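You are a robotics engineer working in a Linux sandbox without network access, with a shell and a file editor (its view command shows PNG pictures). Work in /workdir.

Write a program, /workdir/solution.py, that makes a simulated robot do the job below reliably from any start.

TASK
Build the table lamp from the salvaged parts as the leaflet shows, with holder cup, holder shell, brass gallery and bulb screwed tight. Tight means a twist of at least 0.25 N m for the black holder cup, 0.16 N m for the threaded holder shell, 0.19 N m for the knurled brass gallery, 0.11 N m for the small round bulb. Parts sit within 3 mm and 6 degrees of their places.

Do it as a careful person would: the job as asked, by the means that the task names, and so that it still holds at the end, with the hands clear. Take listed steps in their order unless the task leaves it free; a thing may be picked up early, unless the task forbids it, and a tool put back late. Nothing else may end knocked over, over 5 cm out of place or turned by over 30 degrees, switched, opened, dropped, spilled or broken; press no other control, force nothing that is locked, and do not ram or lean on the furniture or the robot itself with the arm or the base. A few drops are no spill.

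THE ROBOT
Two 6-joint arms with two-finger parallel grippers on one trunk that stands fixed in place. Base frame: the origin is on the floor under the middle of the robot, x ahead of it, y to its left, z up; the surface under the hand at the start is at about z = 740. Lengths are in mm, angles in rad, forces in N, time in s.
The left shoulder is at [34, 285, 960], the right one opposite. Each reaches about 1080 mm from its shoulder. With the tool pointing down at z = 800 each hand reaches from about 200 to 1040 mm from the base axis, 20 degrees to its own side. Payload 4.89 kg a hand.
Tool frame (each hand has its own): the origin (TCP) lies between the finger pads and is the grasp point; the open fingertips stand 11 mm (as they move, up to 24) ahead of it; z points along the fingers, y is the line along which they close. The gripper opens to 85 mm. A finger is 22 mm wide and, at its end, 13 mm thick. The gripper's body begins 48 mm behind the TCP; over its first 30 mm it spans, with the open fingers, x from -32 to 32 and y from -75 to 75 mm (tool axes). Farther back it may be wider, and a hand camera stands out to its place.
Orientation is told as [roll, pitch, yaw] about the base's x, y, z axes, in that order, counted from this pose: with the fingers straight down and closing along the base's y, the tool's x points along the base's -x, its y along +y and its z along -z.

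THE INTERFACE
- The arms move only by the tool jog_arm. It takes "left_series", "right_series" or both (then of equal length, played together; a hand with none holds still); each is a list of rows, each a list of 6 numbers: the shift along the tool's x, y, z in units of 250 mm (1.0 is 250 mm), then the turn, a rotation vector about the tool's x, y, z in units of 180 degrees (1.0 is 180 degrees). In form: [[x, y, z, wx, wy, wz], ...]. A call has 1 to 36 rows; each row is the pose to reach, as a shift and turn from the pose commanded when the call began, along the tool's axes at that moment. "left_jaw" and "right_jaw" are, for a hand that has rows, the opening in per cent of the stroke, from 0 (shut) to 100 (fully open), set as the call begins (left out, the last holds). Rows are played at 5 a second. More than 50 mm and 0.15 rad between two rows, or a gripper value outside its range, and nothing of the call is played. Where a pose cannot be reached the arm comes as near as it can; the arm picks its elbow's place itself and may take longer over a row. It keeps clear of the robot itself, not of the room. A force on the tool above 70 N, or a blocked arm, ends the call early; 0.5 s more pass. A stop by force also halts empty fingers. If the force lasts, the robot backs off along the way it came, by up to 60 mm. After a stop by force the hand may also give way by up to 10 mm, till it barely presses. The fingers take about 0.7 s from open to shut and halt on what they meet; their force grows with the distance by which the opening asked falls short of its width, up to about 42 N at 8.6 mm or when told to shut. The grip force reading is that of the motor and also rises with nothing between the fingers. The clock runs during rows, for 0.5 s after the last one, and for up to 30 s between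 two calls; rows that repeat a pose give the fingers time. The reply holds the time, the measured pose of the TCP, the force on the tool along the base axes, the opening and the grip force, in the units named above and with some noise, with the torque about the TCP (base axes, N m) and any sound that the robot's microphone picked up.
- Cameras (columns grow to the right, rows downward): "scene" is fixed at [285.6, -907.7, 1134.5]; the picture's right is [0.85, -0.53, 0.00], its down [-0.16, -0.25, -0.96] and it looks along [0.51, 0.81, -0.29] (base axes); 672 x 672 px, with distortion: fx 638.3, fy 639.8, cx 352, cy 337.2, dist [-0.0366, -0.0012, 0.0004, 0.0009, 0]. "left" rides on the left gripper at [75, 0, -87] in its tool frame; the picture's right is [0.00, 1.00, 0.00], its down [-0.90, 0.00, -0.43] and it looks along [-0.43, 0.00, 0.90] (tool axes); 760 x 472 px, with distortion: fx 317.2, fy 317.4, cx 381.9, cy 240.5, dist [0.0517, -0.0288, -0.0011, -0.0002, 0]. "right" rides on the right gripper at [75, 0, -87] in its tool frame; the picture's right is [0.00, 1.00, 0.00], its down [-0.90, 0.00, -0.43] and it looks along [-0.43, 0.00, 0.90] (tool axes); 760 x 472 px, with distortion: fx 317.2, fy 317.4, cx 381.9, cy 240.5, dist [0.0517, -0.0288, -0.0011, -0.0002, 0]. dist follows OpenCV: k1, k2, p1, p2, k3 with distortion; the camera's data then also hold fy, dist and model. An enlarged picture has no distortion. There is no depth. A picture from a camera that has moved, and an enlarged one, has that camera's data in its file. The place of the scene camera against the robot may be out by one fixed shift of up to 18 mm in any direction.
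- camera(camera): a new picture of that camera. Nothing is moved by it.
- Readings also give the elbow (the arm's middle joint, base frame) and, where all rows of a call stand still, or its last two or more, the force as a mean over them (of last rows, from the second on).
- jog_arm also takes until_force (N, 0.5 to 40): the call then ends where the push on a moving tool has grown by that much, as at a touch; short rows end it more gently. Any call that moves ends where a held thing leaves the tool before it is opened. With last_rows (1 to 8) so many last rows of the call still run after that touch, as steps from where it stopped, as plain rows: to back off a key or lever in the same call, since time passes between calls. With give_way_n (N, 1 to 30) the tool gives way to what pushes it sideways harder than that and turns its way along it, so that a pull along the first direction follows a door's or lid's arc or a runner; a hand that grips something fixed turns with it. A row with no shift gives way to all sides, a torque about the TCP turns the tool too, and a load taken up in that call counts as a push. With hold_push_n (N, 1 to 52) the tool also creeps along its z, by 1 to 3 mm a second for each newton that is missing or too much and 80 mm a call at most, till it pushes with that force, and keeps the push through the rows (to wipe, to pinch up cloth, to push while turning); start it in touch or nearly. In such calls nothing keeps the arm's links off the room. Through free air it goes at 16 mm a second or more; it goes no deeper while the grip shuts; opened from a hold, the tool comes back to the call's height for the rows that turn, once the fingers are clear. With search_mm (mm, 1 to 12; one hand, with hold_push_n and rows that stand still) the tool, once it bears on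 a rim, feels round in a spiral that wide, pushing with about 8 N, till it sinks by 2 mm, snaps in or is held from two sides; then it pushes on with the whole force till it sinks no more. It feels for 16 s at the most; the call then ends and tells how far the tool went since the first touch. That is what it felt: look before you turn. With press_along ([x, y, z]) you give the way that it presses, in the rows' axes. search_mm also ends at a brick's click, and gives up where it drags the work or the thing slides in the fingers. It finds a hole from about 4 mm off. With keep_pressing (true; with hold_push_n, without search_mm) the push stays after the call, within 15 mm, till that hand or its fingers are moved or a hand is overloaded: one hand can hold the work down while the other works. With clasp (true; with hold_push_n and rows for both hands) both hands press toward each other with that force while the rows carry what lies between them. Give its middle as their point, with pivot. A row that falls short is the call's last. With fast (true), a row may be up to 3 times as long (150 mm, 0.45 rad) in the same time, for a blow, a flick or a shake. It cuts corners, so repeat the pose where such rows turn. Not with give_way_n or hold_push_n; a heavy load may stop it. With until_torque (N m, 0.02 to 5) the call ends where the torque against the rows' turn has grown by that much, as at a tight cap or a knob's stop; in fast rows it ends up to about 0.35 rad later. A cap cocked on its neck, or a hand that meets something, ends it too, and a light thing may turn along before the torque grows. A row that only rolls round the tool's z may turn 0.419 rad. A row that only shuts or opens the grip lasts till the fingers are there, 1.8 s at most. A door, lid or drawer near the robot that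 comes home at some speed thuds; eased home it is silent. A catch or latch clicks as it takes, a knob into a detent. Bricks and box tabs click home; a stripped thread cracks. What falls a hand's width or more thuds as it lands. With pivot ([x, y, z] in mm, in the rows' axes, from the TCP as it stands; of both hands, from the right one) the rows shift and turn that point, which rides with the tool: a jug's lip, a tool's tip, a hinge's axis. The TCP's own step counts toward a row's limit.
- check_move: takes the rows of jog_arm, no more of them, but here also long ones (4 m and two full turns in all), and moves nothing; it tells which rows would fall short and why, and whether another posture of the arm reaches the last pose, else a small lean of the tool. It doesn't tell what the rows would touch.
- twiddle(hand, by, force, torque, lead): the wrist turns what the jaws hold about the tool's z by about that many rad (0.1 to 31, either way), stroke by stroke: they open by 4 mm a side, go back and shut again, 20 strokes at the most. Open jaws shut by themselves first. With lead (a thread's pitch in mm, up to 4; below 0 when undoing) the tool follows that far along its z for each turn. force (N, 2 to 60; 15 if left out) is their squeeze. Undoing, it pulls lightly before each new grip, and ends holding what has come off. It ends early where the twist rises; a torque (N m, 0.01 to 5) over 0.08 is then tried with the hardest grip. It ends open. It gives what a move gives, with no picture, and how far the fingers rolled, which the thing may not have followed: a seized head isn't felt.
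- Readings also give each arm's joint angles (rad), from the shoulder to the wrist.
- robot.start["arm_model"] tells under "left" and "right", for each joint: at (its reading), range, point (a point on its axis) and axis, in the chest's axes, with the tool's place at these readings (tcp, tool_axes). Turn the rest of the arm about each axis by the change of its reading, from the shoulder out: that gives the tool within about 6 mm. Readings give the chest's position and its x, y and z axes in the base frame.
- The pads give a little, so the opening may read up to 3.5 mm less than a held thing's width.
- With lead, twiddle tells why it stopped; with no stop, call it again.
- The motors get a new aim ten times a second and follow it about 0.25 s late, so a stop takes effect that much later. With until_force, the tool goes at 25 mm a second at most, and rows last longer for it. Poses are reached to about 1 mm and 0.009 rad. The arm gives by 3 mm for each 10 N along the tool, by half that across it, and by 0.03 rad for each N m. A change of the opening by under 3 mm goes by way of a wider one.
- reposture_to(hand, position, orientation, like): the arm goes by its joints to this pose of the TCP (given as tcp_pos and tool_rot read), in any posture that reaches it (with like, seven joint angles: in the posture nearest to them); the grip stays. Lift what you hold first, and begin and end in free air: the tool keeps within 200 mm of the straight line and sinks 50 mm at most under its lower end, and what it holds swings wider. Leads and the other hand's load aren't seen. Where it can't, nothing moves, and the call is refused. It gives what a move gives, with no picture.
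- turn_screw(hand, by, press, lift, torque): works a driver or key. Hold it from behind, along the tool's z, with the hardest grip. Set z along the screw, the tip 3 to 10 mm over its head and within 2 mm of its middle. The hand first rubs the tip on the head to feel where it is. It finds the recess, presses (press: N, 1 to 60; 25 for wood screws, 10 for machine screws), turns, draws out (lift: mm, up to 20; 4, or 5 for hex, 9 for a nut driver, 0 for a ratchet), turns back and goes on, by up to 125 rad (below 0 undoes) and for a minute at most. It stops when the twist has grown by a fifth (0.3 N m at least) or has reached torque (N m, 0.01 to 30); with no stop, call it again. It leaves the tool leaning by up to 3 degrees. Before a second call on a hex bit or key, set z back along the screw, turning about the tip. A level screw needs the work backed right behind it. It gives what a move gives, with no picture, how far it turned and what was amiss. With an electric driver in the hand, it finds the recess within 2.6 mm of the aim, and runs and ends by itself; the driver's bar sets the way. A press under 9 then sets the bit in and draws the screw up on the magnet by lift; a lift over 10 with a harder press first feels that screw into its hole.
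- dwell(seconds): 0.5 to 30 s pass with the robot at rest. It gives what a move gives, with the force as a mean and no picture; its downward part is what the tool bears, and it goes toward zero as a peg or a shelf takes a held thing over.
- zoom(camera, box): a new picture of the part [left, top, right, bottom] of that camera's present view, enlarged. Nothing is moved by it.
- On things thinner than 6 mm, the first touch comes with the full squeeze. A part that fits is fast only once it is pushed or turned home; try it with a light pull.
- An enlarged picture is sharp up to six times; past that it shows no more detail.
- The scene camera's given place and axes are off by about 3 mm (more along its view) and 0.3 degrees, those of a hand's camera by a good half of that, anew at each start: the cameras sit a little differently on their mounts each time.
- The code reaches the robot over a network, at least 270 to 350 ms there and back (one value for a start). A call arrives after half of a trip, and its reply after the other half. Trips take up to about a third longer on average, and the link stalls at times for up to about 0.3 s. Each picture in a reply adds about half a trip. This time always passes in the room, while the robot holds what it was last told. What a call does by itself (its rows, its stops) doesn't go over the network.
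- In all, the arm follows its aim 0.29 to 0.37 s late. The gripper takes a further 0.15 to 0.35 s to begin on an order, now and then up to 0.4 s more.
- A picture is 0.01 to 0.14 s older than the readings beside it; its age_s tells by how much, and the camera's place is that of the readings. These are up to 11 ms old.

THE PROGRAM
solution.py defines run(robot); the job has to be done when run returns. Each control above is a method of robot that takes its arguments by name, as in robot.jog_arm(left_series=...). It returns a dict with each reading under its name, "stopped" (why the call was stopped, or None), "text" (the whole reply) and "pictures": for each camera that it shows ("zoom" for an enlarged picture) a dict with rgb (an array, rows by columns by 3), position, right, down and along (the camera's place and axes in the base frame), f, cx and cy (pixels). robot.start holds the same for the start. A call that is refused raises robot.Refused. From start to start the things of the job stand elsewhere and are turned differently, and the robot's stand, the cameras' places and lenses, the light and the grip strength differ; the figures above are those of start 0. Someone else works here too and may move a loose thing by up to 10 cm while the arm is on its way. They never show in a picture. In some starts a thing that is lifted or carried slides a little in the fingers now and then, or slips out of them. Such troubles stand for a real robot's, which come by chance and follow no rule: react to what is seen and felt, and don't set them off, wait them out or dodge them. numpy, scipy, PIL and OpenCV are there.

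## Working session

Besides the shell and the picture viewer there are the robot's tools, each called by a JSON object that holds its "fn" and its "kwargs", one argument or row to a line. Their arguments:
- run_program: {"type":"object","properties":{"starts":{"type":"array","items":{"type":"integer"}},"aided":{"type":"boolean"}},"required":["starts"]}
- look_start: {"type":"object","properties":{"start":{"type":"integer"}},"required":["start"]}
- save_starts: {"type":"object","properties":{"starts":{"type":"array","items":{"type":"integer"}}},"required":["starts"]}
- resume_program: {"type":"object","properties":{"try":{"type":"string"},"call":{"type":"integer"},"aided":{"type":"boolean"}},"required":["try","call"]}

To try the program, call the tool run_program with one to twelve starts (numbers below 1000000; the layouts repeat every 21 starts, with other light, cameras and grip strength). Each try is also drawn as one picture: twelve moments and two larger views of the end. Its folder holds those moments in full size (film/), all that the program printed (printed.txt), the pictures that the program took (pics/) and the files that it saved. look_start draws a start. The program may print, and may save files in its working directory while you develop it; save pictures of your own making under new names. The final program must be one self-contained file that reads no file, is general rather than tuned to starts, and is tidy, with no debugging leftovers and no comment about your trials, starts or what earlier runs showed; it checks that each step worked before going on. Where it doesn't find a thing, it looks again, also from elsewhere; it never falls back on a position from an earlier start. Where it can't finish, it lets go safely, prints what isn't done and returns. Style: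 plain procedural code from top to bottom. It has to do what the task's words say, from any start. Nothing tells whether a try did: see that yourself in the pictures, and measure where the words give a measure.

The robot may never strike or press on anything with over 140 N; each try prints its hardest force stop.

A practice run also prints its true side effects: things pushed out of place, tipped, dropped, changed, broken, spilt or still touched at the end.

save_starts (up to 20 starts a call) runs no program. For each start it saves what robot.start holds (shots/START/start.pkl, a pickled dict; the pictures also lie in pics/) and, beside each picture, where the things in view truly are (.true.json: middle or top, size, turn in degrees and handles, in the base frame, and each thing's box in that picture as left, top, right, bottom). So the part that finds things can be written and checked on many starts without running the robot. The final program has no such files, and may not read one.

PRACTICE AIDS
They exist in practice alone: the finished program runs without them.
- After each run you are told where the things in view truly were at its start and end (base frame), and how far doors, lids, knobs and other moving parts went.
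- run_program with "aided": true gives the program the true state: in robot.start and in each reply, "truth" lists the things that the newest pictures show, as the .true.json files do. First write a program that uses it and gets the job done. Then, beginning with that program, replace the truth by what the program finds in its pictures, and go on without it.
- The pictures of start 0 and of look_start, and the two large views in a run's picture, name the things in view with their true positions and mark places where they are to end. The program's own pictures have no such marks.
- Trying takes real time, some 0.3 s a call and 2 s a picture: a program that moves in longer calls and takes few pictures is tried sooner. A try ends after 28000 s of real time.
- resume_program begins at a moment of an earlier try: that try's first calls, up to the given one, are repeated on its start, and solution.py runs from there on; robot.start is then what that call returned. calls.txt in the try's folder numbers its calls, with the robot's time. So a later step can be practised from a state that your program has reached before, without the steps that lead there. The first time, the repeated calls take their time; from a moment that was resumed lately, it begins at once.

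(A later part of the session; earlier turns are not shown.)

```bash
cd /workdir/runs/012_start0 && sed -n '440,560p;661,722p' log.txt | cut -c1-200 | grep -v "recheck\|travel"
```

```text
 374.1       #185 zoom right pic 36
 374.1        fit base [821.  -72.3 740. ] moved [0.  0.5 0. ] share 0.77 ERR [-0.  -0.5  0. ]
 374.1   > measure_hold (right, holder cup, [-0.3  0.  33.2]) 
 374.1        #186 zoom right pic 37
 374.1        fit holder cup [821.1 -74.5 912.6] moved [-0.1 -0.6  0. ] share 0.74 ERR [ 1.1 -1.5 -0.4]
 374.1   < measure_hold [-0.7 -0.5 33.2]
 376.4       #187 r 1  [820.3 -71.7 938.9 -39.7   0.3] F [ 0.2  0.4 -0.6] Tz -0.02 gap 40.7  
 376.4         T holder cup [819. -71. 905.] tilt 0 yaw 74.0  inhand [ 1.4 -0.3 18.9]
 377.6       #188 r 1  [820.3 -70.8 929.9 -40.2  -0.2] F [ 0.4  0.2 -1.3] Tz -0.04 gap 40.7  
 377.6         T holder cup [820. -70. 896.] tilt 0 yaw 74.0  inhand [ 0.8  0.4 18.9]
 378.8       #189 r 1  [821.6 -71.4 929.7 -40.2  -0.2] F [-0.3 -0.1  0.7] Tz 0.0 gap 40.7  
 380.1       #190 r 1  [821.7 -71.4 929.8 -39.7   0.3] F [ 0.6 -0.2 -0.4] Tz -0.01 gap 40.7  
 381.2       #191 r 1  [821.3 -71.8 928.4 -39.7  -0.1] F [-0.1 -0.4  0.3] Tz 0.03 gap 40.7  
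 382.4       #192 r 1  [820.4 -71.  929.6 -40.2  -0.2] F [ 0.2 -0.6  0.1] Tz 0.05 gap 40.7  
 382.4         T holder cup [820. -70. 896.] tilt 0 yaw 73.0  inhand [ 1.   0.5 18.6]
 382.4   > lower_onto_lamp (right, holder cup, [-0.7 -0.5 33.2]) 
 384.1        #193 r 4 until_force=4 [820.9 -71.2 923.9 -40.2  -0.2] F [-0.2 -0.5  0.9] Tz 0.01 gap 40.7 ose now lies on the row's line, as far along as the tool got 
 384.1          T holder cup [820. -70. 890.] tilt 0 yaw 73.0  inhand [ 1.5  0.3 18.9]
 392.9        #194 r 5 hold_push_n=8 search_mm=4 [821.1 -73.4 919.4 -40.1  -0.2] F [ 3.7  5.1 -0.4] Tz 0.01 gap 40.7 d from two sides; the commanded pose is now the measured one [-0.3, -2.0, -3.6]
 392.9          T holder cup [820. -73. 886.] tilt 0 yaw 73.0  inhand [ 1.2 -0.5 18.4]
 392.9   < lower_onto_lamp True
 392.9   > let_go (right, holder cup, 918.00) 
 395.1        #195 r 1 right_jaw=60.94 [821.  -73.7 919.2 -40.   -0.2] F [ 0.8  0.3 -0.4] Tz 0.01 gap 51.5  
 396.3        #196 r 1  [821.3 -75.4 942.1 -40.   -0.2] F [0.3 0.  0.3] Tz -0.03 gap 51.5  
 396.3   < let_go None
 396.3  < put_on True
 396.3  > screw_tight (holder cup) 
 401.9        #197 r 20 right_jaw=65.65 [820.4 -73.6 979.3  91.8   0.1] F [ 0.  -0.2 -0.6] Tz 0.03 gap 55.8  
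 405.5        #198 r 13 right_jaw=65.65 [819.5 -72.  950.  175.4   0.1] F [-0.9 -0.5 -0.1] Tz 0.01 gap 55.8  
 405.5       #199 zoom right pic 38
 405.5        fit base [821.2 -71.5 740. ] moved [0.2 0.8 0. ] share 0.76 ERR [0.2 0.3 0. ]
 407.3       #200 r 1  [822.1 -72.1 917.8 175.4  -0.3] F [0.  0.1 0. ] Tz 0.01 gap 55.8  
 408.5       #201 r 1  [821.  -71.7 917.6 175.3   0.1] F [-0.7 -0.2  0.2] Tz 0.02 gap 55.8  
 409.6       #202 r 1  [821.9 -70.6 918.  175.4   0.1] F [ 0.1  0.1 -0.5] Tz 0.0 gap 55.8  
 410.9       #203 r 1  [821.4 -71.5 918.8 175.4   0.1] F [-0.4 -0.1  0.1] Tz 0.0 gap 55.8  
 412.6       #204 r 1 right_jaw=0.0 [821.3 -72.2 919.1 175.4  -0.2] F [-1.4 -2.7  0. ] Tz -0.02 gap 39.9  
 416.9       #205 r 14 hold_push_n=5 until_torqu=0.24 [ 821.1  -71.9  918.5 -142.7   -0. ] F [-1.6 -0.7  3.2] Tz 0.05 gap 39.9  
 418.4       #206 r 1 right_jaw=65.65 [ 821.2  -71.8  916.3 -142.8   -0.1] F [-0.1  0.  -0.7] Tz 0.0 gap 55.9  
 422.2       #207 r 14  [821.9 -71.8 916.2 175.4  -0.2] F [ 0.3 -0.1  0.1] Tz -0.01 gap 55.9  
 422.2       #208 zoom right pic 39
 422.2        fit base [821.4 -71.6 740. ] moved [ 0.2 -0.   0. ] share 0.74 ERR [0.4 0.3 0. ]
 424.1       #209 r 1  [821.7 -72.  916.1 175.2   0.2] F [ 0.2  0.2 -0.6] Tz 0.02 gap 55.9  
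 425.2       #210 r 1  [821.  -71.3 917.8 175.2  -0.2] F [-0.5  0.5 -0.3] Tz 0.0 gap 55.9  
 427.7       #211 r 1 right_jaw=0.0 [821.3 -72.  917.6 175.2  -0.2] F [-0.2  0.6  0.7] Tz 0.01 gap 41.0  
 431.9       #212 r 14 hold_push_n=5 until_torqu=0.24 [ 821.2  -71.8  916.7 -142.4   -0.1] F [-0.8 -0.3  5.7] Tz 0.07 gap 41.0  
 434.1       #213 r 1 right_jaw=65.65 [ 821.2  -71.8  916.8 -142.5   -0.1] F [ 0.5  0.7 -1.1] Tz -0.01 gap 55.6  
 437.9       #214 r 14  [821.1 -71.9 913.7 175.   -0.1] F [ 0.5 -0.4  0.9] Tz 0.0 gap 55.6  
 437.9       #215 zoom right pic 40
 437.9        fit base [821.3 -71.4 740. ] moved [-0.1  0.1  0. ] share 0.75 ERR [0.3 0.4 0. ]
 439.8       #216 r 1  [820.6 -71.9 917.7 175.3   0.1] F [ 0.8 -0.4  0. ] Tz -0.03 gap 55.6  
 441.0       #217 r 1  [821.4 -71.2 917.2 175.3  -0.1] F [ 0.2 -0.8 -0.1] Tz 0.0 gap 55.6  
 443.3       #218 r 1 right_jaw=0.0 [821.3 -72.1 917.  175.2  -0.1] F [ 0.2 -2.3  1.3] Tz -0.05 gap 40.1  
 447.5       #219 r 14 hold_push_n=5 until_torqu=0.24 [ 821.1  -71.8  916.2 -142.6   -0.1] F [-3.5 -4.4  6.4] Tz 0.06 gap 40.1  
 449.5       #220 r 1 right_jaw=65.65 [ 821.1  -71.9  916.2 -142.7   -0.1] F [-0.5  0.2  0.8] Tz 0.0 gap 55.8  
 453.3       #221 r 14  [821.9 -71.4 913.9 175.1  -0.1] F [ 0.3 -0.5  0.4] Tz 0.03 gap 55.8  
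 453.3       #222 zoom right pic 41
 453.3        fit base [821.2 -71.4 740. ] moved [-0.1  0.   0. ] share 0.75 ERR [0.2 0.5 0. ]
 455.1       #223 r 1  [820.6 -70.9 916.8 175.4  -0. ] F [0.2 0.5 0.8] Tz 0.01 gap 55.8  
 456.3       #224 r 1  [821.  -70.7 914.8 175.5  -0.1] F [-0.3  0.   0. ] Tz 0.01 gap 55.8  
 457.5       #225 r 1  [821.  -72.2 914.4 175.    0.2] F [-0.8  0.2 -0.7] Tz 0.01 gap 55.8  
 458.7       #226 r 1  [821.1 -70.7 916.3 175.5  -0. ] F [-0.7 -0.6 -0.1] Tz 0.01 gap 55.8  
 459.9       #227 r 1  [821.6 -72.1 915.3 175.5  -0.1] F [-0.6  0.5  0.5] Tz -0.01 gap 55.8  
 462.3       #228 r 1 right_jaw=0.0 [821.6 -72.1 915.4 175.5   0. ] F [-0.4  0.1 -1. ] Tz 0.01 gap 40.7  
 466.5       #229 r 14 hold_push_n=5 until_torqu=0.24 [ 821.4  -71.7  914.6 -142.5    0.1] F [-2.2  0.3  5.5] Tz 0.01 gap 40.7  
 468.5       #230 r 1 right_jaw=65.65 [ 821.4  -71.7  914.5 -142.6    0.1] F [-0.2  0.1 -0.1] Tz -0.04 gap 55.6  
 472.3       #231 r 14  [821.7 -71.1 912.5 175.6  -0.1] F [-0.1  0.1 -0.2] Tz 0.0 gap 55.6  
 472.3       #232 zoom right pic 42
 472.3        fit base [821.4 -71.4 740. ] moved [0.2 0.  0. ] share 0.74 ERR [0.4 0.5 0. ]
 474.3       #233 r 1  [821.  -72.1 914.6 174.9  -0.1] F [-0.5 -0.1 -0.4] Tz -0.01 gap 55.6  
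 475.5       #234 r 1  [821.7 -71.3 915.8 175.4  -0.1] F [0.2 0.1 0.3] Tz 0.02 gap 55.6  
 476.6       #235 r 1  [821.7 -71.3 914.5 175.4   0.3] F [-0.6 -0.5 -0.6] Tz 0.01 gap 55.6  
 479.1       #236 r 1 right_jaw=0.0 [821.7 -71.9 914.8 175.3   0.4] F [ 2.5 -1.3  0. ] Tz -0.01 gap 40.4  
 482.1       #237 r 14 hold_push_n=5 until_torqu=0.24 [821.3 -72.  914.3  -9.2  -0.3] F [ 3.9 -1.   0.9] Tz -0.15 gap 39.6 the amount asked; the commanded pose is now the measured one 
 483.7       #238 r 1 right_jaw=65.65 [820.1 -71.5 914.1  -8.2  -0.3] F [ 0.6 -0.7 -0.2] Tz 0.03 gap 55.5  
 486.3       #239 r 8  [820.2 -71.5 913.3 176.4   0.1] F [ 0.  -0.5 -0.3] Tz -0.02 gap 55.5  
 486.3       #240 zoom right pic 43
 486.3        fit base [821.2 -71.3 740. ] moved [-0.3  0.   0. ] share 0.73 ERR [0.1 0.4 0. ]
 488.1       #241 r 1  [821.4 -71.3 915.4 175.3   0.1] F [-0.6 -0.1  0.2] Tz 0.02 gap 55.5  
 489.3       #242 r 1  [821.4 -71.3 915.5 175.3   0.1] F [ 1.1 -0.2  0. ] Tz -0.03 gap 55.5  
 490.5       #243 r 1  [820.1 -71.5 913.3 175.3   0.1] F [ 0.2 -0.4 -0.1] Tz 0.0 gap 55.5  
 491.7       #244 r 1  [821.1 -72.4 914.1 175.3   0.1] F [-0.6 -0.5  0.7] Tz -0.01 gap 55.5  
 492.8       #245 r 1  [822.4 -70.5 914.3 175.3  -0.4] F [ 0.5  0.6 -0.6] Tz -0.04 gap 55.5  
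 495.1       #246 r 1 right_jaw=0.0 [822.2 -72.  914.7 175.4  -0.4] F [-1.8 -6.1  0.6] Tz 0.03 gap 40.5  
 497.5       #247 r 30 hold_push_n=8 until_torqu=0.35 [822.7 -72.7 914.7 156.   -0.1] F [-0.9 -0.7 -1.2] Tz -0.28 gap 40.1 the amount asked; the commanded pose is now the measured one 
 499.3       #248 r 1 right_jaw=65.65 [822.7 -72.7 914.7 156.7  -0.1] F [ 0.6 -0.8 -0.7] Tz 0.04 gap 55.6  
 499.3   > let_go (right, holder cup, 918.00) 
 501.1        #249 r 1 right_jaw=60.94 [822.7 -72.7 914.8 156.7  -0.1] F [-0.2  0.1 -0.6] Tz 0.01 gap 51.5  
 502.5        #250 r 2  [821.9 -73.5 943.  156.7  -0.1] F [0.3 0.5 0.1] Tz -0.03 gap 51.5  
 502.5   < let_go None
 502.5  < screw_tight True
 502.5  > plan_transfer (insert, [821.2 -71.3 740. ]) 
 502.5  < plan_transfer (36.93, right, [ 816.3 -354.4  780.4  160.     0. ])
 502.5  > grasp (right, insert, [ 816.3 -354.4  780.4  160.     0. ]) 
 508.1        #251 r 12 right_jaw=56.59 [ 816.2 -354.5  863.4  159.9   -0. ] F [ 0.1 -0.3  0.3] Tz 0.01 gap 49.0  
 508.1       #252 camera right pic 44
 508.1        fit insert [ 816.2 -353.6  740. ] moved [-0.1  0.8  0. ] share 0.78 ERR [0.2 0.4 0. ]
 510.5       #253 r 4  [ 816.  -351.5  796.2  159.9   -0. ] F [-0.4 -0.8  0.7] Tz -0.03 gap 49.0  
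 510.5       #254 zoom right pic 45
 510.5        fit insert [ 816.1 -353.7  740. ] moved [-0.1 -0.1  0. ] share 0.76 ERR [0.1 0.3 0. ]
 583.3  > screw_tight (shell) 
 586.4        #297 r 8 right_jaw=66.94 [820.  -71.  982.  175.3  -0. ] F [ 0.2 -0.2  0. ] Tz -0.02 gap 56.9  
 586.4       #298 zoom right pic 52
 586.4        fit base [821.6 -72.  740. ] moved [ 0.3 -0.   0. ] share 0.72 ERR [0.6 0.8 0. ]
 588.1       #299 r 1  [821.  -72.9 946.8 175.3  -0.1] F [ 0.3  0.  -0.1] Tz 0.03 gap 56.9  
 589.4       #300 r 1  [821.8 -71.6 946.9 175.3  -0. ] F [ 0.4 -0.3 -0.1] Tz 0.01 gap 56.9  
 591.8       #301 r 1 right_jaw=0.0 [821.9 -72.5 947.9 175.2   0. ] F [-0.3 -3.7  2.5] Tz 0.0 gap 40.8  
 596.0       #302 r 14 hold_push_n=5 until_torqu=0.17 [ 821.5  -72.   946.4 -142.4    0.1] F [ 1.  -0.9  5. ] Tz 0.07 gap 40.8  
 598.2       #303 r 1 right_jaw=66.94 [ 821.6  -72.   946.5 -142.4    0.1] F [-0.5  0.6  0.4] Tz 0.01 gap 57.8  
 602.0       #304 r 14  [821.4 -71.2 944.  175.   -0.1] F [ 0.5 -0.6  0.6] Tz 0.0 gap 57.8  
 602.0       #305 zoom right pic 53
 602.0        fit base [821.5 -71.8 740. ] moved [-0.1  0.2  0. ] share 0.71 ERR [0.4 1.  0. ]
 603.8       #306 r 1  [821.7 -72.2 946.2 175.4   0.1] F [ 0.8 -0.5 -0.1] Tz 0.01 gap 57.8  
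 606.0       #307 r 1 right_jaw=0.0 [821.6 -72.5 946.1 175.3   0.1] F [-0.1  0.8 -0.7] Tz 0.05 gap 40.0  
 610.2       #308 r 14 hold_push_n=5 until_torqu=0.17 [ 821.5  -72.2  944.7 -142.7    0.2] F [2.2 2.2 4. ] Tz 0.06 gap 40.0  
 610.2         T shell [821. -72. 906.] tilt 0 yaw 26.0  inhand [-0.3 -0.4 19.7]
 612.2       #309 r 1 right_jaw=66.94 [ 821.5  -72.1  944.7 -142.8    0.2] F [-0.8  0.7  0.1] Tz -0.03 gap 56.7  
 616.0       #310 r 14  [821.4 -72.1 942.6 175.3  -0. ] F [ 0.1  0.4 -0.8] Tz -0.02 gap 56.7  
 616.0       #311 zoom right pic 54
 616.0        fit base [821.4 -71.9 740. ] moved [-0.  -0.1  0. ] share 0.75 ERR [0.4 0.9 0. ]
 617.8       #312 r 1  [820.3 -72.5 944.4 175.2   0.1] F [ 0.1 -0.4  0.6] Tz 0.03 gap 56.7  
 618.9       #313 r 1  [821.  -71.8 944.3 175.2  -0.1] F [-0.5  0.7  0.7] Tz 0.0 gap 56.7  
 621.4       #314 r 1 right_jaw=0.0 [821.2 -72.4 944.4 175.3  -0.2] F [-2.9 -3.   0.3] Tz 0.08 gap 41.2  
 625.7       #315 r 14 hold_push_n=5 until_torqu=0.17 [ 821.2  -72.3  942.8 -142.4   -0.1] F [-1.9 -3.6  4.9] Tz 0.04 gap 41.2  
 627.7       #316 r 1 right_jaw=66.94 [ 821.1  -72.4  942.8 -142.5   -0. ] F [ 0.6  0.  -1. ] Tz 0.03 gap 56.7  
 631.5       #317 r 14  [820.8 -71.3 940.6 175.    0.2] F [0.3 0.  0.1] Tz -0.03 gap 56.7  
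 631.5       #318 zoom right pic 55
 631.5        fit base [821.4 -72.  740. ] moved [-0.  -0.1  0. ] share 0.74 ERR [0.4 0.8 0. ]
 633.2       #319 r 1  [820.8 -71.4 942.8 175.4  -0.3] F [-0.1 -1.  -0.4] Tz -0.01 gap 56.7  
 634.4       #320 r 1  [821.9 -72.3 944.4 175.3   0.2] F [ 0.5  0.4 -0.4] Tz -0.01 gap 56.7  
 635.6       #321 r 1  [822.  -72.1 942.9 175.4  -0.2] F [ 0.2  0.1 -0.1] Tz -0.01 gap 56.7  
 636.8       #322 r 1  [821.9 -72.2 942.8 175.3  -0.3] F [-0.8  0.4  0.3] Tz -0.02 gap 56.7  
 638.0       #323 r 1  [820.8 -71.8 943.5 175.3   0.2] F [-0.4 -0.8  0.1] Tz 0.02 gap 56.7  
 640.4       #324 r 1 right_jaw=0.0 [820.9 -72.2 943.6 175.5   0.2] F [ 0.2  0.4 -0.6] Tz -0.01 gap 40.1  
 642.8       #325 r 14 hold_push_n=5 until_torqu=0.17 [821.1 -72.2 943.1  56.1   0.1] F [0.6 0.5 2. ] Tz -0.21 gap 40.1 the amount asked; the commanded pose is now the measured one 
 644.4       #326 r 1 right_jaw=66.94 [821.  -72.2 943.1  56.9   0.1] F [-0.5  0.1 -0.1] Tz -0.01 gap 56.8  
 646.6       #327 r 6  [821.3 -72.4 943.1 176.1   0. ] F [ 0.4  0.2 -0.6] Tz 0.0 gap 56.8  
 646.6       #328 zoom right pic 56
 646.6        fit base [821.7 -71.7 740. ] moved [0.2 0.2 0. ] share 0.73 ERR [0.7 1.1 0. ]
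 648.3       #329 r 1  [820.5 -72.  943.3 175.4  -0.2] F [ 0.1 -1.1  0. ] Tz 0.0 gap 56.8  
 649.5       #330 r 1  [822.2 -70.9 942.5 175.4  -0. ] F [-0.4  0.3  0.2] Tz -0.01 gap 56.8  
 650.7       #331 r 1  [821.8 -71.7 942.3 175.4   0.2] F [-0.6  0.7  0.3] Tz -0.04 gap 56.8  
 652.9       #332 r 1 right_jaw=0.0 [821.7 -72.6 942.7 175.4   0.3] F [0.1 0.6 0.2] Tz 0.01 gap 39.9  
 654.3       #333 r 30 hold_push_n=8 until_torqu=0.24 [821.7 -72.6 942.6 169.5   0.3] F [0.  0.  0.8] Tz -0.27 gap 39.9 the amount asked; the commanded pose is now the measured one 
 655.9       #334 r 1 right_jaw=66.94 [821.7 -72.6 942.7 170.2   0.3] F [-1.7  0.3 -0.1] Tz 0.01 gap 56.9  
 655.9   > let_go (right, shell, 950.00) 
 657.7        #335 r 1 right_jaw=62.24 [821.7 -72.6 942.6 170.2   0.3] F [ 1.  -0.3 -0.5] Tz -0.02 gap 52.8  
 659.1        #336 r 2  [822.6 -71.8 974.  170.2   0.3] F [-0.3 -0.3 -0.5] Tz -0.01 gap 52.8  
 659.1   < let_go None
 659.1  < screw_tight True
```

{"fn": "run_program", "kwargs": {
  "starts": [1,2,4,6,8,9,10,11,12,13],
  "aided": true
}}

```text
start 1: the program ran to its end; ended at 917 s after 483 calls; force stops 0; side effects: none; picture: runs/013_start1/film.png
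truly, at the start (base frame, mm): cast iron lamp base middle [838.0, -111.0, 816.0], turned 95.0 degrees; brass foot cup middle [791.0, 65.0, 746.0], turned 35.0 degrees; turned oak barrel middle [665.0, -163.0, 752.0], turned -111.0 degrees; brown reel insulator middle [684.0, -36.0, 754.0], turned 152.0 degrees; white porcelain disc middle [785.0, -298.0, 747.0], turned -112.0 degrees; green glazed ball middle [693.0, 126.0, 754.0], turned 105.0 degrees; brass neck sleeve middle [873.0, 129.0, 747.0], turned 13.0 degrees; porcelain holder insert middle [635.0, -257.0, 753.0], turned 123.0 degrees; cream glass shade middle [681.0, -481.0, 780.0], turned 54.0 degrees; black holder cup middle [876.0, -246.0, 754.0], turned 40.0 degrees; threaded holder shell middle [662.0, 59.0, 759.0], turned 11.0 degrees; knurled brass gallery middle [687.0, -367.0, 748.0], turned -124.0 degrees; small round bulb middle [827.0, 194.0, 776.0], turned -64.0 degrees; lamp leaflet middle [1078.0, -248.0, 873.0], turned -86.0 degrees; wooden bulb stand middle [880.0, 40.0, 751.0], turned -90.0 degrees
truly, at the end (base frame, mm): cast iron lamp base middle [838.0, -110.0, 816.0], turned 95.0 degrees; brass foot cup middle [840.0, -110.0, 768.0], turned 35.0 degrees; turned oak barrel middle [840.0, -110.0, 786.0], turned -112.0 degrees; brown reel insulator middle [840.0, -109.0, 812.0], turned 151.0 degrees; white porcelain disc middle [840.0, -110.0, 833.0], turned -113.0 degrees; green glazed ball middle [840.0, -110.0, 854.0], turned 103.0 degrees; brass neck sleeve middle [841.0, -109.0, 875.0], turned 10.0 degrees; cream glass shade middle [840.0, -110.0, 969.0], turned 51.0 degrees; black holder cup middle [840.0, -110.0, 896.0], turned -14.0 degrees; threaded holder shell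 middle [840.0, -110.0, 923.0], turned -10.0 degrees; knurled brass gallery middle [840.0, -110.0, 927.0], turned 39.0 degrees; small round bulb middle [840.0, -110.0, 957.0], turned -63.0 degrees
MB 169 built 12 sim 917 real 1586

start 2: the program ran to its end; ended at 856 s after 445 calls; force stops 0; side effects: none; picture: runs/013_start2/film.png
truly, at the start (base frame, mm): cast iron lamp base middle [840.0, -153.0, 816.0], turned -106.0 degrees; brass foot cup middle [602.0, -87.0, 746.0], turned 43.0 degrees; turned oak barrel middle [844.0, -507.0, 752.0], turned 137.0 degrees; brown reel insulator middle [828.0, 136.0, 754.0], turned -65.0 degrees; white porcelain disc middle [857.0, -417.0, 747.0], turned -78.0 degrees; green glazed ball middle [688.0, -36.0, 754.0], turned 101.0 degrees; brass neck sleeve middle [710.0, -172.0, 747.0], turned 128.0 degrees; porcelain holder insert middle [660.0, -403.0, 753.0], turned -114.0 degrees; cream glass shade middle [630.0, -261.0, 780.0], turned -58.0 degrees; black holder cup middle [737.0, -285.0, 754.0], turned 102.0 degrees; threaded holder shell middle [707.0, 196.0, 759.0], turned -85.0 degrees; knurled brass gallery middle [742.0, -547.0, 748.0], turned 150.0 degrees; small round bulb middle [719.0, 42.0, 776.0], turned 19.0 degrees
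truly, at the end (base frame, mm): cast iron lamp base middle [840.0, -153.0, 816.0], turned -106.0 degrees; brass foot cup middle [838.0, -151.0, 768.0], turned 53.0 degrees; turned oak barrel middle [839.0, -151.0, 786.0], turned 137.0 degrees; brown reel insulator middle [838.0, -152.0, 812.0], turned -64.0 degrees; white porcelain disc middle [838.0, -152.0, 833.0], turned -78.0 degrees; green glazed ball middle [839.0, -152.0, 854.0], turned 101.0 degrees; brass neck sleeve middle [839.0, -152.0, 875.0], turned 128.0 degrees; cream glass shade middle [838.0, -153.0, 969.0], turned -57.0 degrees; black holder cup middle [839.0, -152.0, 896.0], turned 68.0 degrees; threaded holder shell middle [839.0, -152.0, 923.0], turned -94.0 degrees; knurled brass gallery middle [839.0, -152.0, 927.0], turned -44.0 degrees; small round bulb middle [839.0, -152.0, 957.0], turned 16.0 degrees
MB 176 built 12 sim 856 real 1486

start 4: the program ran to its end; ended at 943 s after 465 calls; force stops 0; side effects: none; picture: runs/013_start4/film.png
truly, at the start (base frame, mm): cast iron lamp base middle [731.0, -30.0, 816.0], turned -177.0 degrees; brass foot cup middle [791.0, 132.0, 746.0], turned -126.0 degrees; turned oak barrel middle [682.0, 107.0, 752.0], turned -47.0 degrees; brown reel insulator middle [859.0, 3.0, 754.0], turned 0.0 degrees; white porcelain disc middle [775.0, -408.0, 747.0], turned -88.0 degrees; green glazed ball middle [610.0, -105.0, 754.0], turned -18.0 degrees; brass neck sleeve middle [689.0, 224.0, 747.0], turned -108.0 degrees; porcelain holder insert middle [848.0, -250.0, 753.0], turned -124.0 degrees; cream glass shade middle [833.0, -168.0, 780.0], turned -48.0 degrees; black holder cup middle [742.0, -272.0, 754.0], turned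 -12.0 degrees; threaded holder shell middle [663.0, 380.0, 759.0], turned 71.0 degrees; knurled brass gallery middle [864.0, -357.0, 748.0], turned -151.0 degrees; small round bulb middle [824.0, 262.0, 776.0], turned -162.0 degrees
truly, at the end (base frame, mm): cast iron lamp base middle [731.0, -29.0, 816.0], turned -177.0 degrees; brass foot cup middle [730.0, -27.0, 768.0], turned -125.0 degrees; turned oak barrel middle [731.0, -28.0, 786.0], turned -47.0 degrees; brown reel insulator middle [731.0, -28.0, 812.0], turned 0.0 degrees; white porcelain disc middle [731.0, -28.0, 833.0], turned -87.0 degrees; green glazed ball middle [731.0, -27.0, 854.0], turned -18.0 degrees; brass neck sleeve middle [731.0, -27.0, 875.0], turned -108.0 degrees; cream glass shade middle [731.0, -28.0, 969.0], turned -48.0 degrees; black holder cup middle [731.0, -27.0, 896.0], turned -54.0 degrees; threaded holder shell middle [731.0, -27.0, 923.0], turned 55.0 degrees; knurled brass gallery middle [731.0, -27.0, 927.0], turned 15.0 degrees; small round bulb middle [731.0, -27.0, 957.0], turned -165.0 degrees
MB 159 built 12 sim 943 real 1579

start 6: the program ran to its end; ended at 969 s after 472 calls; force stops 0; side effects: none; picture: runs/013_start6/film.png
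truly, at the start (base frame, mm): cast iron lamp base middle [728.0, -23.0, 816.0], turned -22.0 degrees; brass foot cup middle [694.0, 335.0, 746.0], turned -80.0 degrees; turned oak barrel middle [710.0, -373.0, 752.0], turned -171.0 degrees; brown reel insulator middle [707.0, 220.0, 754.0], turned 157.0 degrees; white porcelain disc middle [662.0, -190.0, 747.0], turned 2.0 degrees; green glazed ball middle [994.0, -60.0, 754.0], turned -121.0 degrees; brass neck sleeve middle [916.0, -92.0, 747.0], turned -111.0 degrees; porcelain holder insert middle [721.0, -486.0, 753.0], turned -155.0 degrees; cream glass shade middle [852.0, -243.0, 780.0], turned 95.0 degrees; black holder cup middle [758.0, -196.0, 754.0], turned 78.0 degrees; threaded holder shell middle [806.0, 157.0, 759.0], turned -137.0 degrees; knurled brass gallery middle [888.0, -373.0, 748.0], turned 8.0 degrees; small round bulb middle [863.0, 54.0, 776.0], turned 38.0 degrees; wooden bulb stand middle [930.0, 90.0, 751.0], turned -90.0 degrees
truly, at the end (base frame, mm): cast iron lamp base middle [728.0, -24.0, 816.0], turned -22.0 degrees; brass foot cup middle [728.0, -26.0, 768.0], turned 0.0 degrees; turned oak barrel middle [728.0, -26.0, 786.0], turned 129.0 degrees; brown reel insulator middle [728.0, -26.0, 812.0], turned 156.0 degrees; white porcelain disc middle [728.0, -25.0, 833.0], turned 12.0 degrees; green glazed ball middle [728.0, -25.0, 854.0], turned -120.0 degrees; brass neck sleeve middle [728.0, -26.0, 875.0], turned -111.0 degrees; cream glass shade middle [728.0, -26.0, 969.0], turned 94.0 degrees; black holder cup middle [728.0, -26.0, 896.0], turned 53.0 degrees; threaded holder shell middle [728.0, -26.0, 923.0], turned -157.0 degrees; knurled brass gallery middle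 [728.0, -26.0, 927.0], turned 174.0 degrees; small round bulb middle [728.0, -26.0, 957.0], turned 32.0 degrees
MB 156 built 12 sim 968 real 1519

start 8: the program ran to its end; ended at 552 s after 209 calls; force stops 0; side effects: none; picture: runs/013_start8/film.png
truly, at the start (base frame, mm): cast iron lamp base middle [761.0, -30.0, 816.0], turned 4.0 degrees; brass foot cup middle [735.0, 292.0, 746.0], turned -49.0 degrees; turned oak barrel middle [704.0, -155.0, 752.0], turned 94.0 degrees; brown reel insulator middle [923.0, 282.0, 754.0], turned 96.0 degrees; white porcelain disc middle [616.0, 85.0, 747.0], turned -29.0 degrees; green glazed ball middle [650.0, -4.0, 754.0], turned -68.0 degrees; brass neck sleeve middle [938.0, 23.0, 747.0], turned -177.0 degrees; porcelain holder insert middle [618.0, -243.0, 753.0], turned 59.0 degrees; cream glass shade middle [790.0, -181.0, 780.0], turned -122.0 degrees; black holder cup middle [882.0, -88.0, 754.0], turned -85.0 degrees; threaded holder shell middle [783.0, 97.0, 759.0], turned -122.0 degrees; knurled brass gallery middle [639.0, -398.0, 748.0], turned -82.0 degrees; small round bulb middle [944.0, 186.0, 776.0], turned 134.0 degrees
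truly, at the end (base frame, mm): cast iron lamp base middle [760.0, -30.0, 816.0], turned 4.0 degrees; brass foot cup middle [760.0, -31.0, 768.0], turned -69.0 degrees; turned oak barrel middle [760.0, -32.0, 786.0], turned 104.0 degrees; brown reel insulator middle [760.0, -32.0, 812.0], turned 96.0 degrees; white porcelain disc middle [759.0, -32.0, 833.0], turned -27.0 degrees; green glazed ball middle [650.0, -4.0, 754.0], turned -68.0 degrees; brass neck sleeve middle [938.0, 23.0, 747.0], turned -177.0 degrees; porcelain holder insert middle [618.0, -243.0, 753.0], turned 59.0 degrees; cream glass shade middle [790.0, -181.0, 780.0], turned -122.0 degrees; black holder cup middle [882.0, -88.0, 754.0], turned -85.0 degrees; threaded holder shell middle [783.0, 97.0, 759.0], turned -122.0 degrees; knurled brass gallery middle [639.0, -398.0, 748.0], turned -82.0 degrees; small round bulb middle [944.0, 186.0, 776.0], turned 134.0 degrees
EXC RuntimeError("can't find the disc")
MB 160 built 3 sim 552 real 851

start 9: the program ran to its end; ended at 792 s after 339 calls; force stops 0; side effects: none; picture: runs/013_start9/film.png
truly, at the start (base frame, mm): cast iron lamp base middle [695.0, 155.0, 816.0], turned -173.0 degrees; brass foot cup middle [847.0, 1.0, 746.0], turned 176.0 degrees; turned oak barrel middle [713.0, -237.0, 752.0], turned -164.0 degrees; brown reel insulator middle [696.0, 317.0, 754.0], turned -119.0 degrees; white porcelain disc middle [684.0, -351.0, 747.0], turned -23.0 degrees; green glazed ball middle [567.0, 106.0, 754.0], turned 16.0 degrees; brass neck sleeve middle [657.0, -30.0, 747.0], turned 93.0 degrees; porcelain holder insert middle [565.0, -6.0, 753.0], turned -32.0 degrees; cream glass shade middle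 [611.0, -172.0, 780.0], turned 21.0 degrees; black holder cup middle [866.0, 88.0, 754.0], turned 142.0 degrees; threaded holder shell middle [800.0, 436.0, 759.0], turned -93.0 degrees; knurled brass gallery middle [760.0, -137.0, 748.0], turned 12.0 degrees; small round bulb middle [605.0, 276.0, 776.0], turned 167.0 degrees
truly, at the end (base frame, mm): cast iron lamp base middle [695.0, 155.0, 816.0], turned -174.0 degrees; brass foot cup middle [694.0, 158.0, 768.0], turned -175.0 degrees; turned oak barrel middle [694.0, 157.0, 786.0], turned -166.0 degrees; brown reel insulator middle [694.0, 156.0, 812.0], turned -81.0 degrees; white porcelain disc middle [695.0, 157.0, 833.0], turned -22.0 degrees; green glazed ball middle [694.0, 157.0, 854.0], turned 14.0 degrees; brass neck sleeve middle [694.0, 157.0, 875.0], turned 91.0 degrees; porcelain holder insert middle [695.0, 157.0, 905.0], turned -27.0 degrees; cream glass shade middle [611.0, -172.0, 780.0], turned 21.0 degrees; black holder cup middle [695.0, 157.0, 896.0], turned 117.0 degrees; threaded holder shell middle [800.0, 436.0, 759.0], turned -93.0 degrees; knurled brass gallery middle [760.0, -137.0, 748.0], turned 12.0 degrees; small round bulb middle [605.0, 276.0, 776.0], turned 167.0 degrees
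EXC RuntimeError("can't find the insert")
MB 158 built 7 sim 792 real 1266

start 10: the program ran to its end; ended at 840 s after 366 calls; force stops 0; side effects: none; picture: runs/013_start10/film.png
truly, at the start (base frame, mm): cast iron lamp base middle [823.0, 47.0, 816.0], turned 11.0 degrees; brass foot cup middle [652.0, 117.0, 746.0], turned -104.0 degrees; turned oak barrel middle [680.0, -168.0, 752.0], turned 87.0 degrees; brown reel insulator middle [835.0, 185.0, 754.0], turned -137.0 degrees; white porcelain disc middle [807.0, -301.0, 747.0], turned -53.0 degrees; green glazed ball middle [739.0, 245.0, 754.0], turned 178.0 degrees; brass neck sleeve middle [888.0, 314.0, 747.0], turned -148.0 degrees; porcelain holder insert middle [718.0, -245.0, 753.0], turned -2.0 degrees; cream glass shade middle [890.0, -278.0, 780.0], turned -65.0 degrees; black holder cup middle [914.0, -86.0, 754.0], turned 29.0 degrees; threaded holder shell middle [680.0, 355.0, 759.0], turned 73.0 degrees; knurled brass gallery middle [695.0, -19.0, 748.0], turned -75.0 degrees; small round bulb middle [966.0, 92.0, 776.0], turned 138.0 degrees
truly, at the end (base frame, mm): cast iron lamp base middle [823.0, 47.0, 816.0], turned 11.0 degrees; brass foot cup middle [824.0, 45.0, 768.0], turned -106.0 degrees; turned oak barrel middle [823.0, 46.0, 786.0], turned 87.0 degrees; brown reel insulator middle [823.0, 45.0, 812.0], turned -137.0 degrees; white porcelain disc middle [823.0, 45.0, 833.0], turned -50.0 degrees; green glazed ball middle [823.0, 44.0, 854.0], turned 177.0 degrees; brass neck sleeve middle [823.0, 44.0, 875.0], turned -148.0 degrees; porcelain holder insert middle [823.0, 45.0, 905.0], turned 2.0 degrees; cream glass shade middle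 [890.0, -278.0, 780.0], turned -65.0 degrees; black holder cup middle [823.0, 45.0, 896.0], turned 2.0 degrees; threaded holder shell middle [680.0, 355.0, 759.0], turned 73.0 degrees; knurled brass gallery middle [695.0, -19.0, 748.0], turned -75.0 degrees; small round bulb middle [966.0, 92.0, 776.0], turned 138.0 degrees
EXC RuntimeError("can't find the insert")
MB 161 built 7 sim 840 real 1291

start 11: the program ran to its end; ended at 539 s after 208 calls; force stops 0; side effects: none; picture: runs/013_start11/film.png
truly, at the start (base frame, mm): cast iron lamp base middle [795.0, -39.0, 816.0], turned 173.0 degrees; brass foot cup middle [649.0, 241.0, 746.0], turned -86.0 degrees; turned oak barrel middle [679.0, -383.0, 752.0], turned 177.0 degrees; brown reel insulator middle [710.0, 125.0, 754.0], turned 122.0 degrees; white porcelain disc middle [664.0, -154.0, 747.0], turned 75.0 degrees; green glazed ball middle [631.0, 143.0, 754.0], turned -136.0 degrees; brass neck sleeve middle [608.0, 43.0, 747.0], turned 80.0 degrees; porcelain holder insert middle [633.0, -231.0, 753.0], turned -60.0 degrees; cream glass shade middle [761.0, -392.0, 780.0], turned 36.0 degrees; black holder cup middle [858.0, -249.0, 754.0], turned 65.0 degrees; threaded holder shell middle [763.0, 266.0, 759.0], turned 13.0 degrees; knurled brass gallery middle [717.0, -268.0, 748.0], turned 98.0 degrees; small round bulb middle [885.0, 193.0, 776.0], turned 141.0 degrees; wooden bulb stand middle [880.0, 90.0, 751.0], turned -90.0 degrees
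truly, at the end (base frame, mm): cast iron lamp base middle [795.0, -39.0, 816.0], turned 173.0 degrees; brass foot cup middle [795.0, -37.0, 768.0], turned -86.0 degrees; turned oak barrel middle [795.0, -36.0, 786.0], turned -178.0 degrees; brown reel insulator middle [795.0, -37.0, 812.0], turned 122.0 degrees; white porcelain disc middle [796.0, -37.0, 833.0], turned 76.0 degrees; green glazed ball middle [631.0, 143.0, 754.0], turned -136.0 degrees; brass neck sleeve middle [608.0, 43.0, 747.0], turned 80.0 degrees; porcelain holder insert middle [633.0, -231.0, 753.0], turned -60.0 degrees; cream glass shade middle [761.0, -392.0, 780.0], turned 36.0 degrees; black holder cup middle [858.0, -249.0, 754.0], turned 65.0 degrees; threaded holder shell middle [763.0, 266.0, 759.0], turned 13.0 degrees; knurled brass gallery middle [717.0, -268.0, 748.0], turned 98.0 degrees; small round bulb middle [885.0, 193.0, 776.0], turned 141.0 degrees
EXC RuntimeError("can't find the disc")
MB 160 built 3 sim 538 real 823

start 12: the program ran to its end; ended at 866 s after 358 calls; force stops 0; side effects: none; picture: runs/013_start12/film.png
truly, at the start (base frame, mm): cast iron lamp base middle [750.0, -246.0, 816.0], turned -96.0 degrees; brass foot cup middle [974.0, 221.0, 746.0], turned -167.0 degrees; turned oak barrel middle [896.0, -503.0, 752.0], turned 45.0 degrees; brown reel insulator middle [710.0, 343.0, 754.0], turned 19.0 degrees; white porcelain disc middle [938.0, -370.0, 747.0], turned 46.0 degrees; green glazed ball middle [739.0, 99.0, 754.0], turned 119.0 degrees; brass neck sleeve middle [813.0, 132.0, 747.0], turned -81.0 degrees; porcelain holder insert middle [916.0, -196.0, 753.0], turned 17.0 degrees; cream glass shade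 middle [879.0, -30.0, 780.0], turned 16.0 degrees; black holder cup middle [698.0, -3.0, 754.0], turned -134.0 degrees; threaded holder shell middle [804.0, 226.0, 759.0], turned -17.0 degrees; knurled brass gallery middle [698.0, -392.0, 748.0], turned -171.0 degrees; small round bulb middle [725.0, -86.0, 776.0], turned 94.0 degrees; wooden bulb stand middle [930.0, 90.0, 751.0], turned -90.0 degrees
truly, at the end (base frame, mm): cast iron lamp base middle [748.0, -247.0, 816.0], turned -95.0 degrees; brass foot cup middle [747.0, -247.0, 768.0], turned -70.0 degrees; turned oak barrel middle [747.0, -248.0, 786.0], turned 45.0 degrees; brown reel insulator middle [746.0, -247.0, 812.0], turned 99.0 degrees; white porcelain disc middle [746.0, -247.0, 833.0], turned 46.0 degrees; green glazed ball middle [746.0, -247.0, 854.0], turned 120.0 degrees; brass neck sleeve middle [747.0, -247.0, 875.0], turned -50.0 degrees; porcelain holder insert middle [746.0, -247.0, 905.0], turned 16.0 degrees; cream glass shade middle [879.0, -30.0, 780.0], turned 16.0 degrees; black holder cup middle [746.0, -247.0, 896.0], turned -160.0 degrees; threaded holder shell middle [746.0, -247.0, 928.0], turned -22.0 degrees; knurled brass gallery middle [698.0, -392.0, 748.0], turned -171.0 degrees; small round bulb middle [725.0, -86.0, 776.0], turned 94.0 degrees
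EXC RuntimeError("can't find the shell")
MB 172 built 8 sim 866 real 1419

start 13: the program ran to its end; ended at 1199 s after 563 calls; force stops 0; side effects: none; picture: runs/013_start13/film.png
truly, at the start (base frame, mm): cast iron lamp base middle [692.0, -70.0, 816.0], turned -90.0 degrees; brass foot cup middle [578.0, -194.0, 746.0], turned 171.0 degrees; turned oak barrel middle [896.0, -204.0, 752.0], turned -107.0 degrees; brown reel insulator middle [824.0, -62.0, 754.0], turned 115.0 degrees; white porcelain disc middle [627.0, 107.0, 747.0], turned 51.0 degrees; green glazed ball middle [751.0, 147.0, 754.0], turned 127.0 degrees; brass neck sleeve middle [604.0, 47.0, 747.0], turned 61.0 degrees; porcelain holder insert middle [653.0, -174.0, 753.0], turned -84.0 degrees; cream glass shade middle [737.0, -229.0, 780.0], turned -24.0 degrees; black holder cup middle [619.0, -303.0, 754.0], turned 80.0 degrees; threaded holder shell middle [793.0, 319.0, 759.0], turned -110.0 degrees; knurled brass gallery middle [672.0, -435.0, 748.0], turned -13.0 degrees; small round bulb middle [823.0, 197.0, 776.0], turned 2.0 degrees; wooden bulb stand middle [830.0, 90.0, 751.0], turned -90.0 degrees
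truly, at the end (base frame, mm): cast iron lamp base middle [693.0, -68.0, 816.0], turned -92.0 degrees; brass foot cup middle [691.0, -68.0, 768.0], turned 169.0 degrees; turned oak barrel middle [691.0, -67.0, 786.0], turned -109.0 degrees; brown reel insulator middle [690.0, -67.0, 812.0], turned 112.0 degrees; white porcelain disc middle [691.0, -68.0, 833.0], turned 61.0 degrees; green glazed ball middle [690.0, -68.0, 854.0], turned 125.0 degrees; brass neck sleeve middle [691.0, -67.0, 875.0], turned 59.0 degrees; cream glass shade middle [690.0, -67.0, 969.0], turned -22.0 degrees; black holder cup middle [691.0, -68.0, 896.0], turned 40.0 degrees; threaded holder shell middle [691.0, -68.0, 923.0], turned -123.0 degrees; knurled brass gallery middle [691.0, -68.0, 927.0], turned 155.0 degrees; small round bulb middle [691.0, -68.0, 957.0], turned -2.0 degrees
EXC RuntimeError("can't find the shade")
MB 156 built 11 sim 1199 real 1950
```

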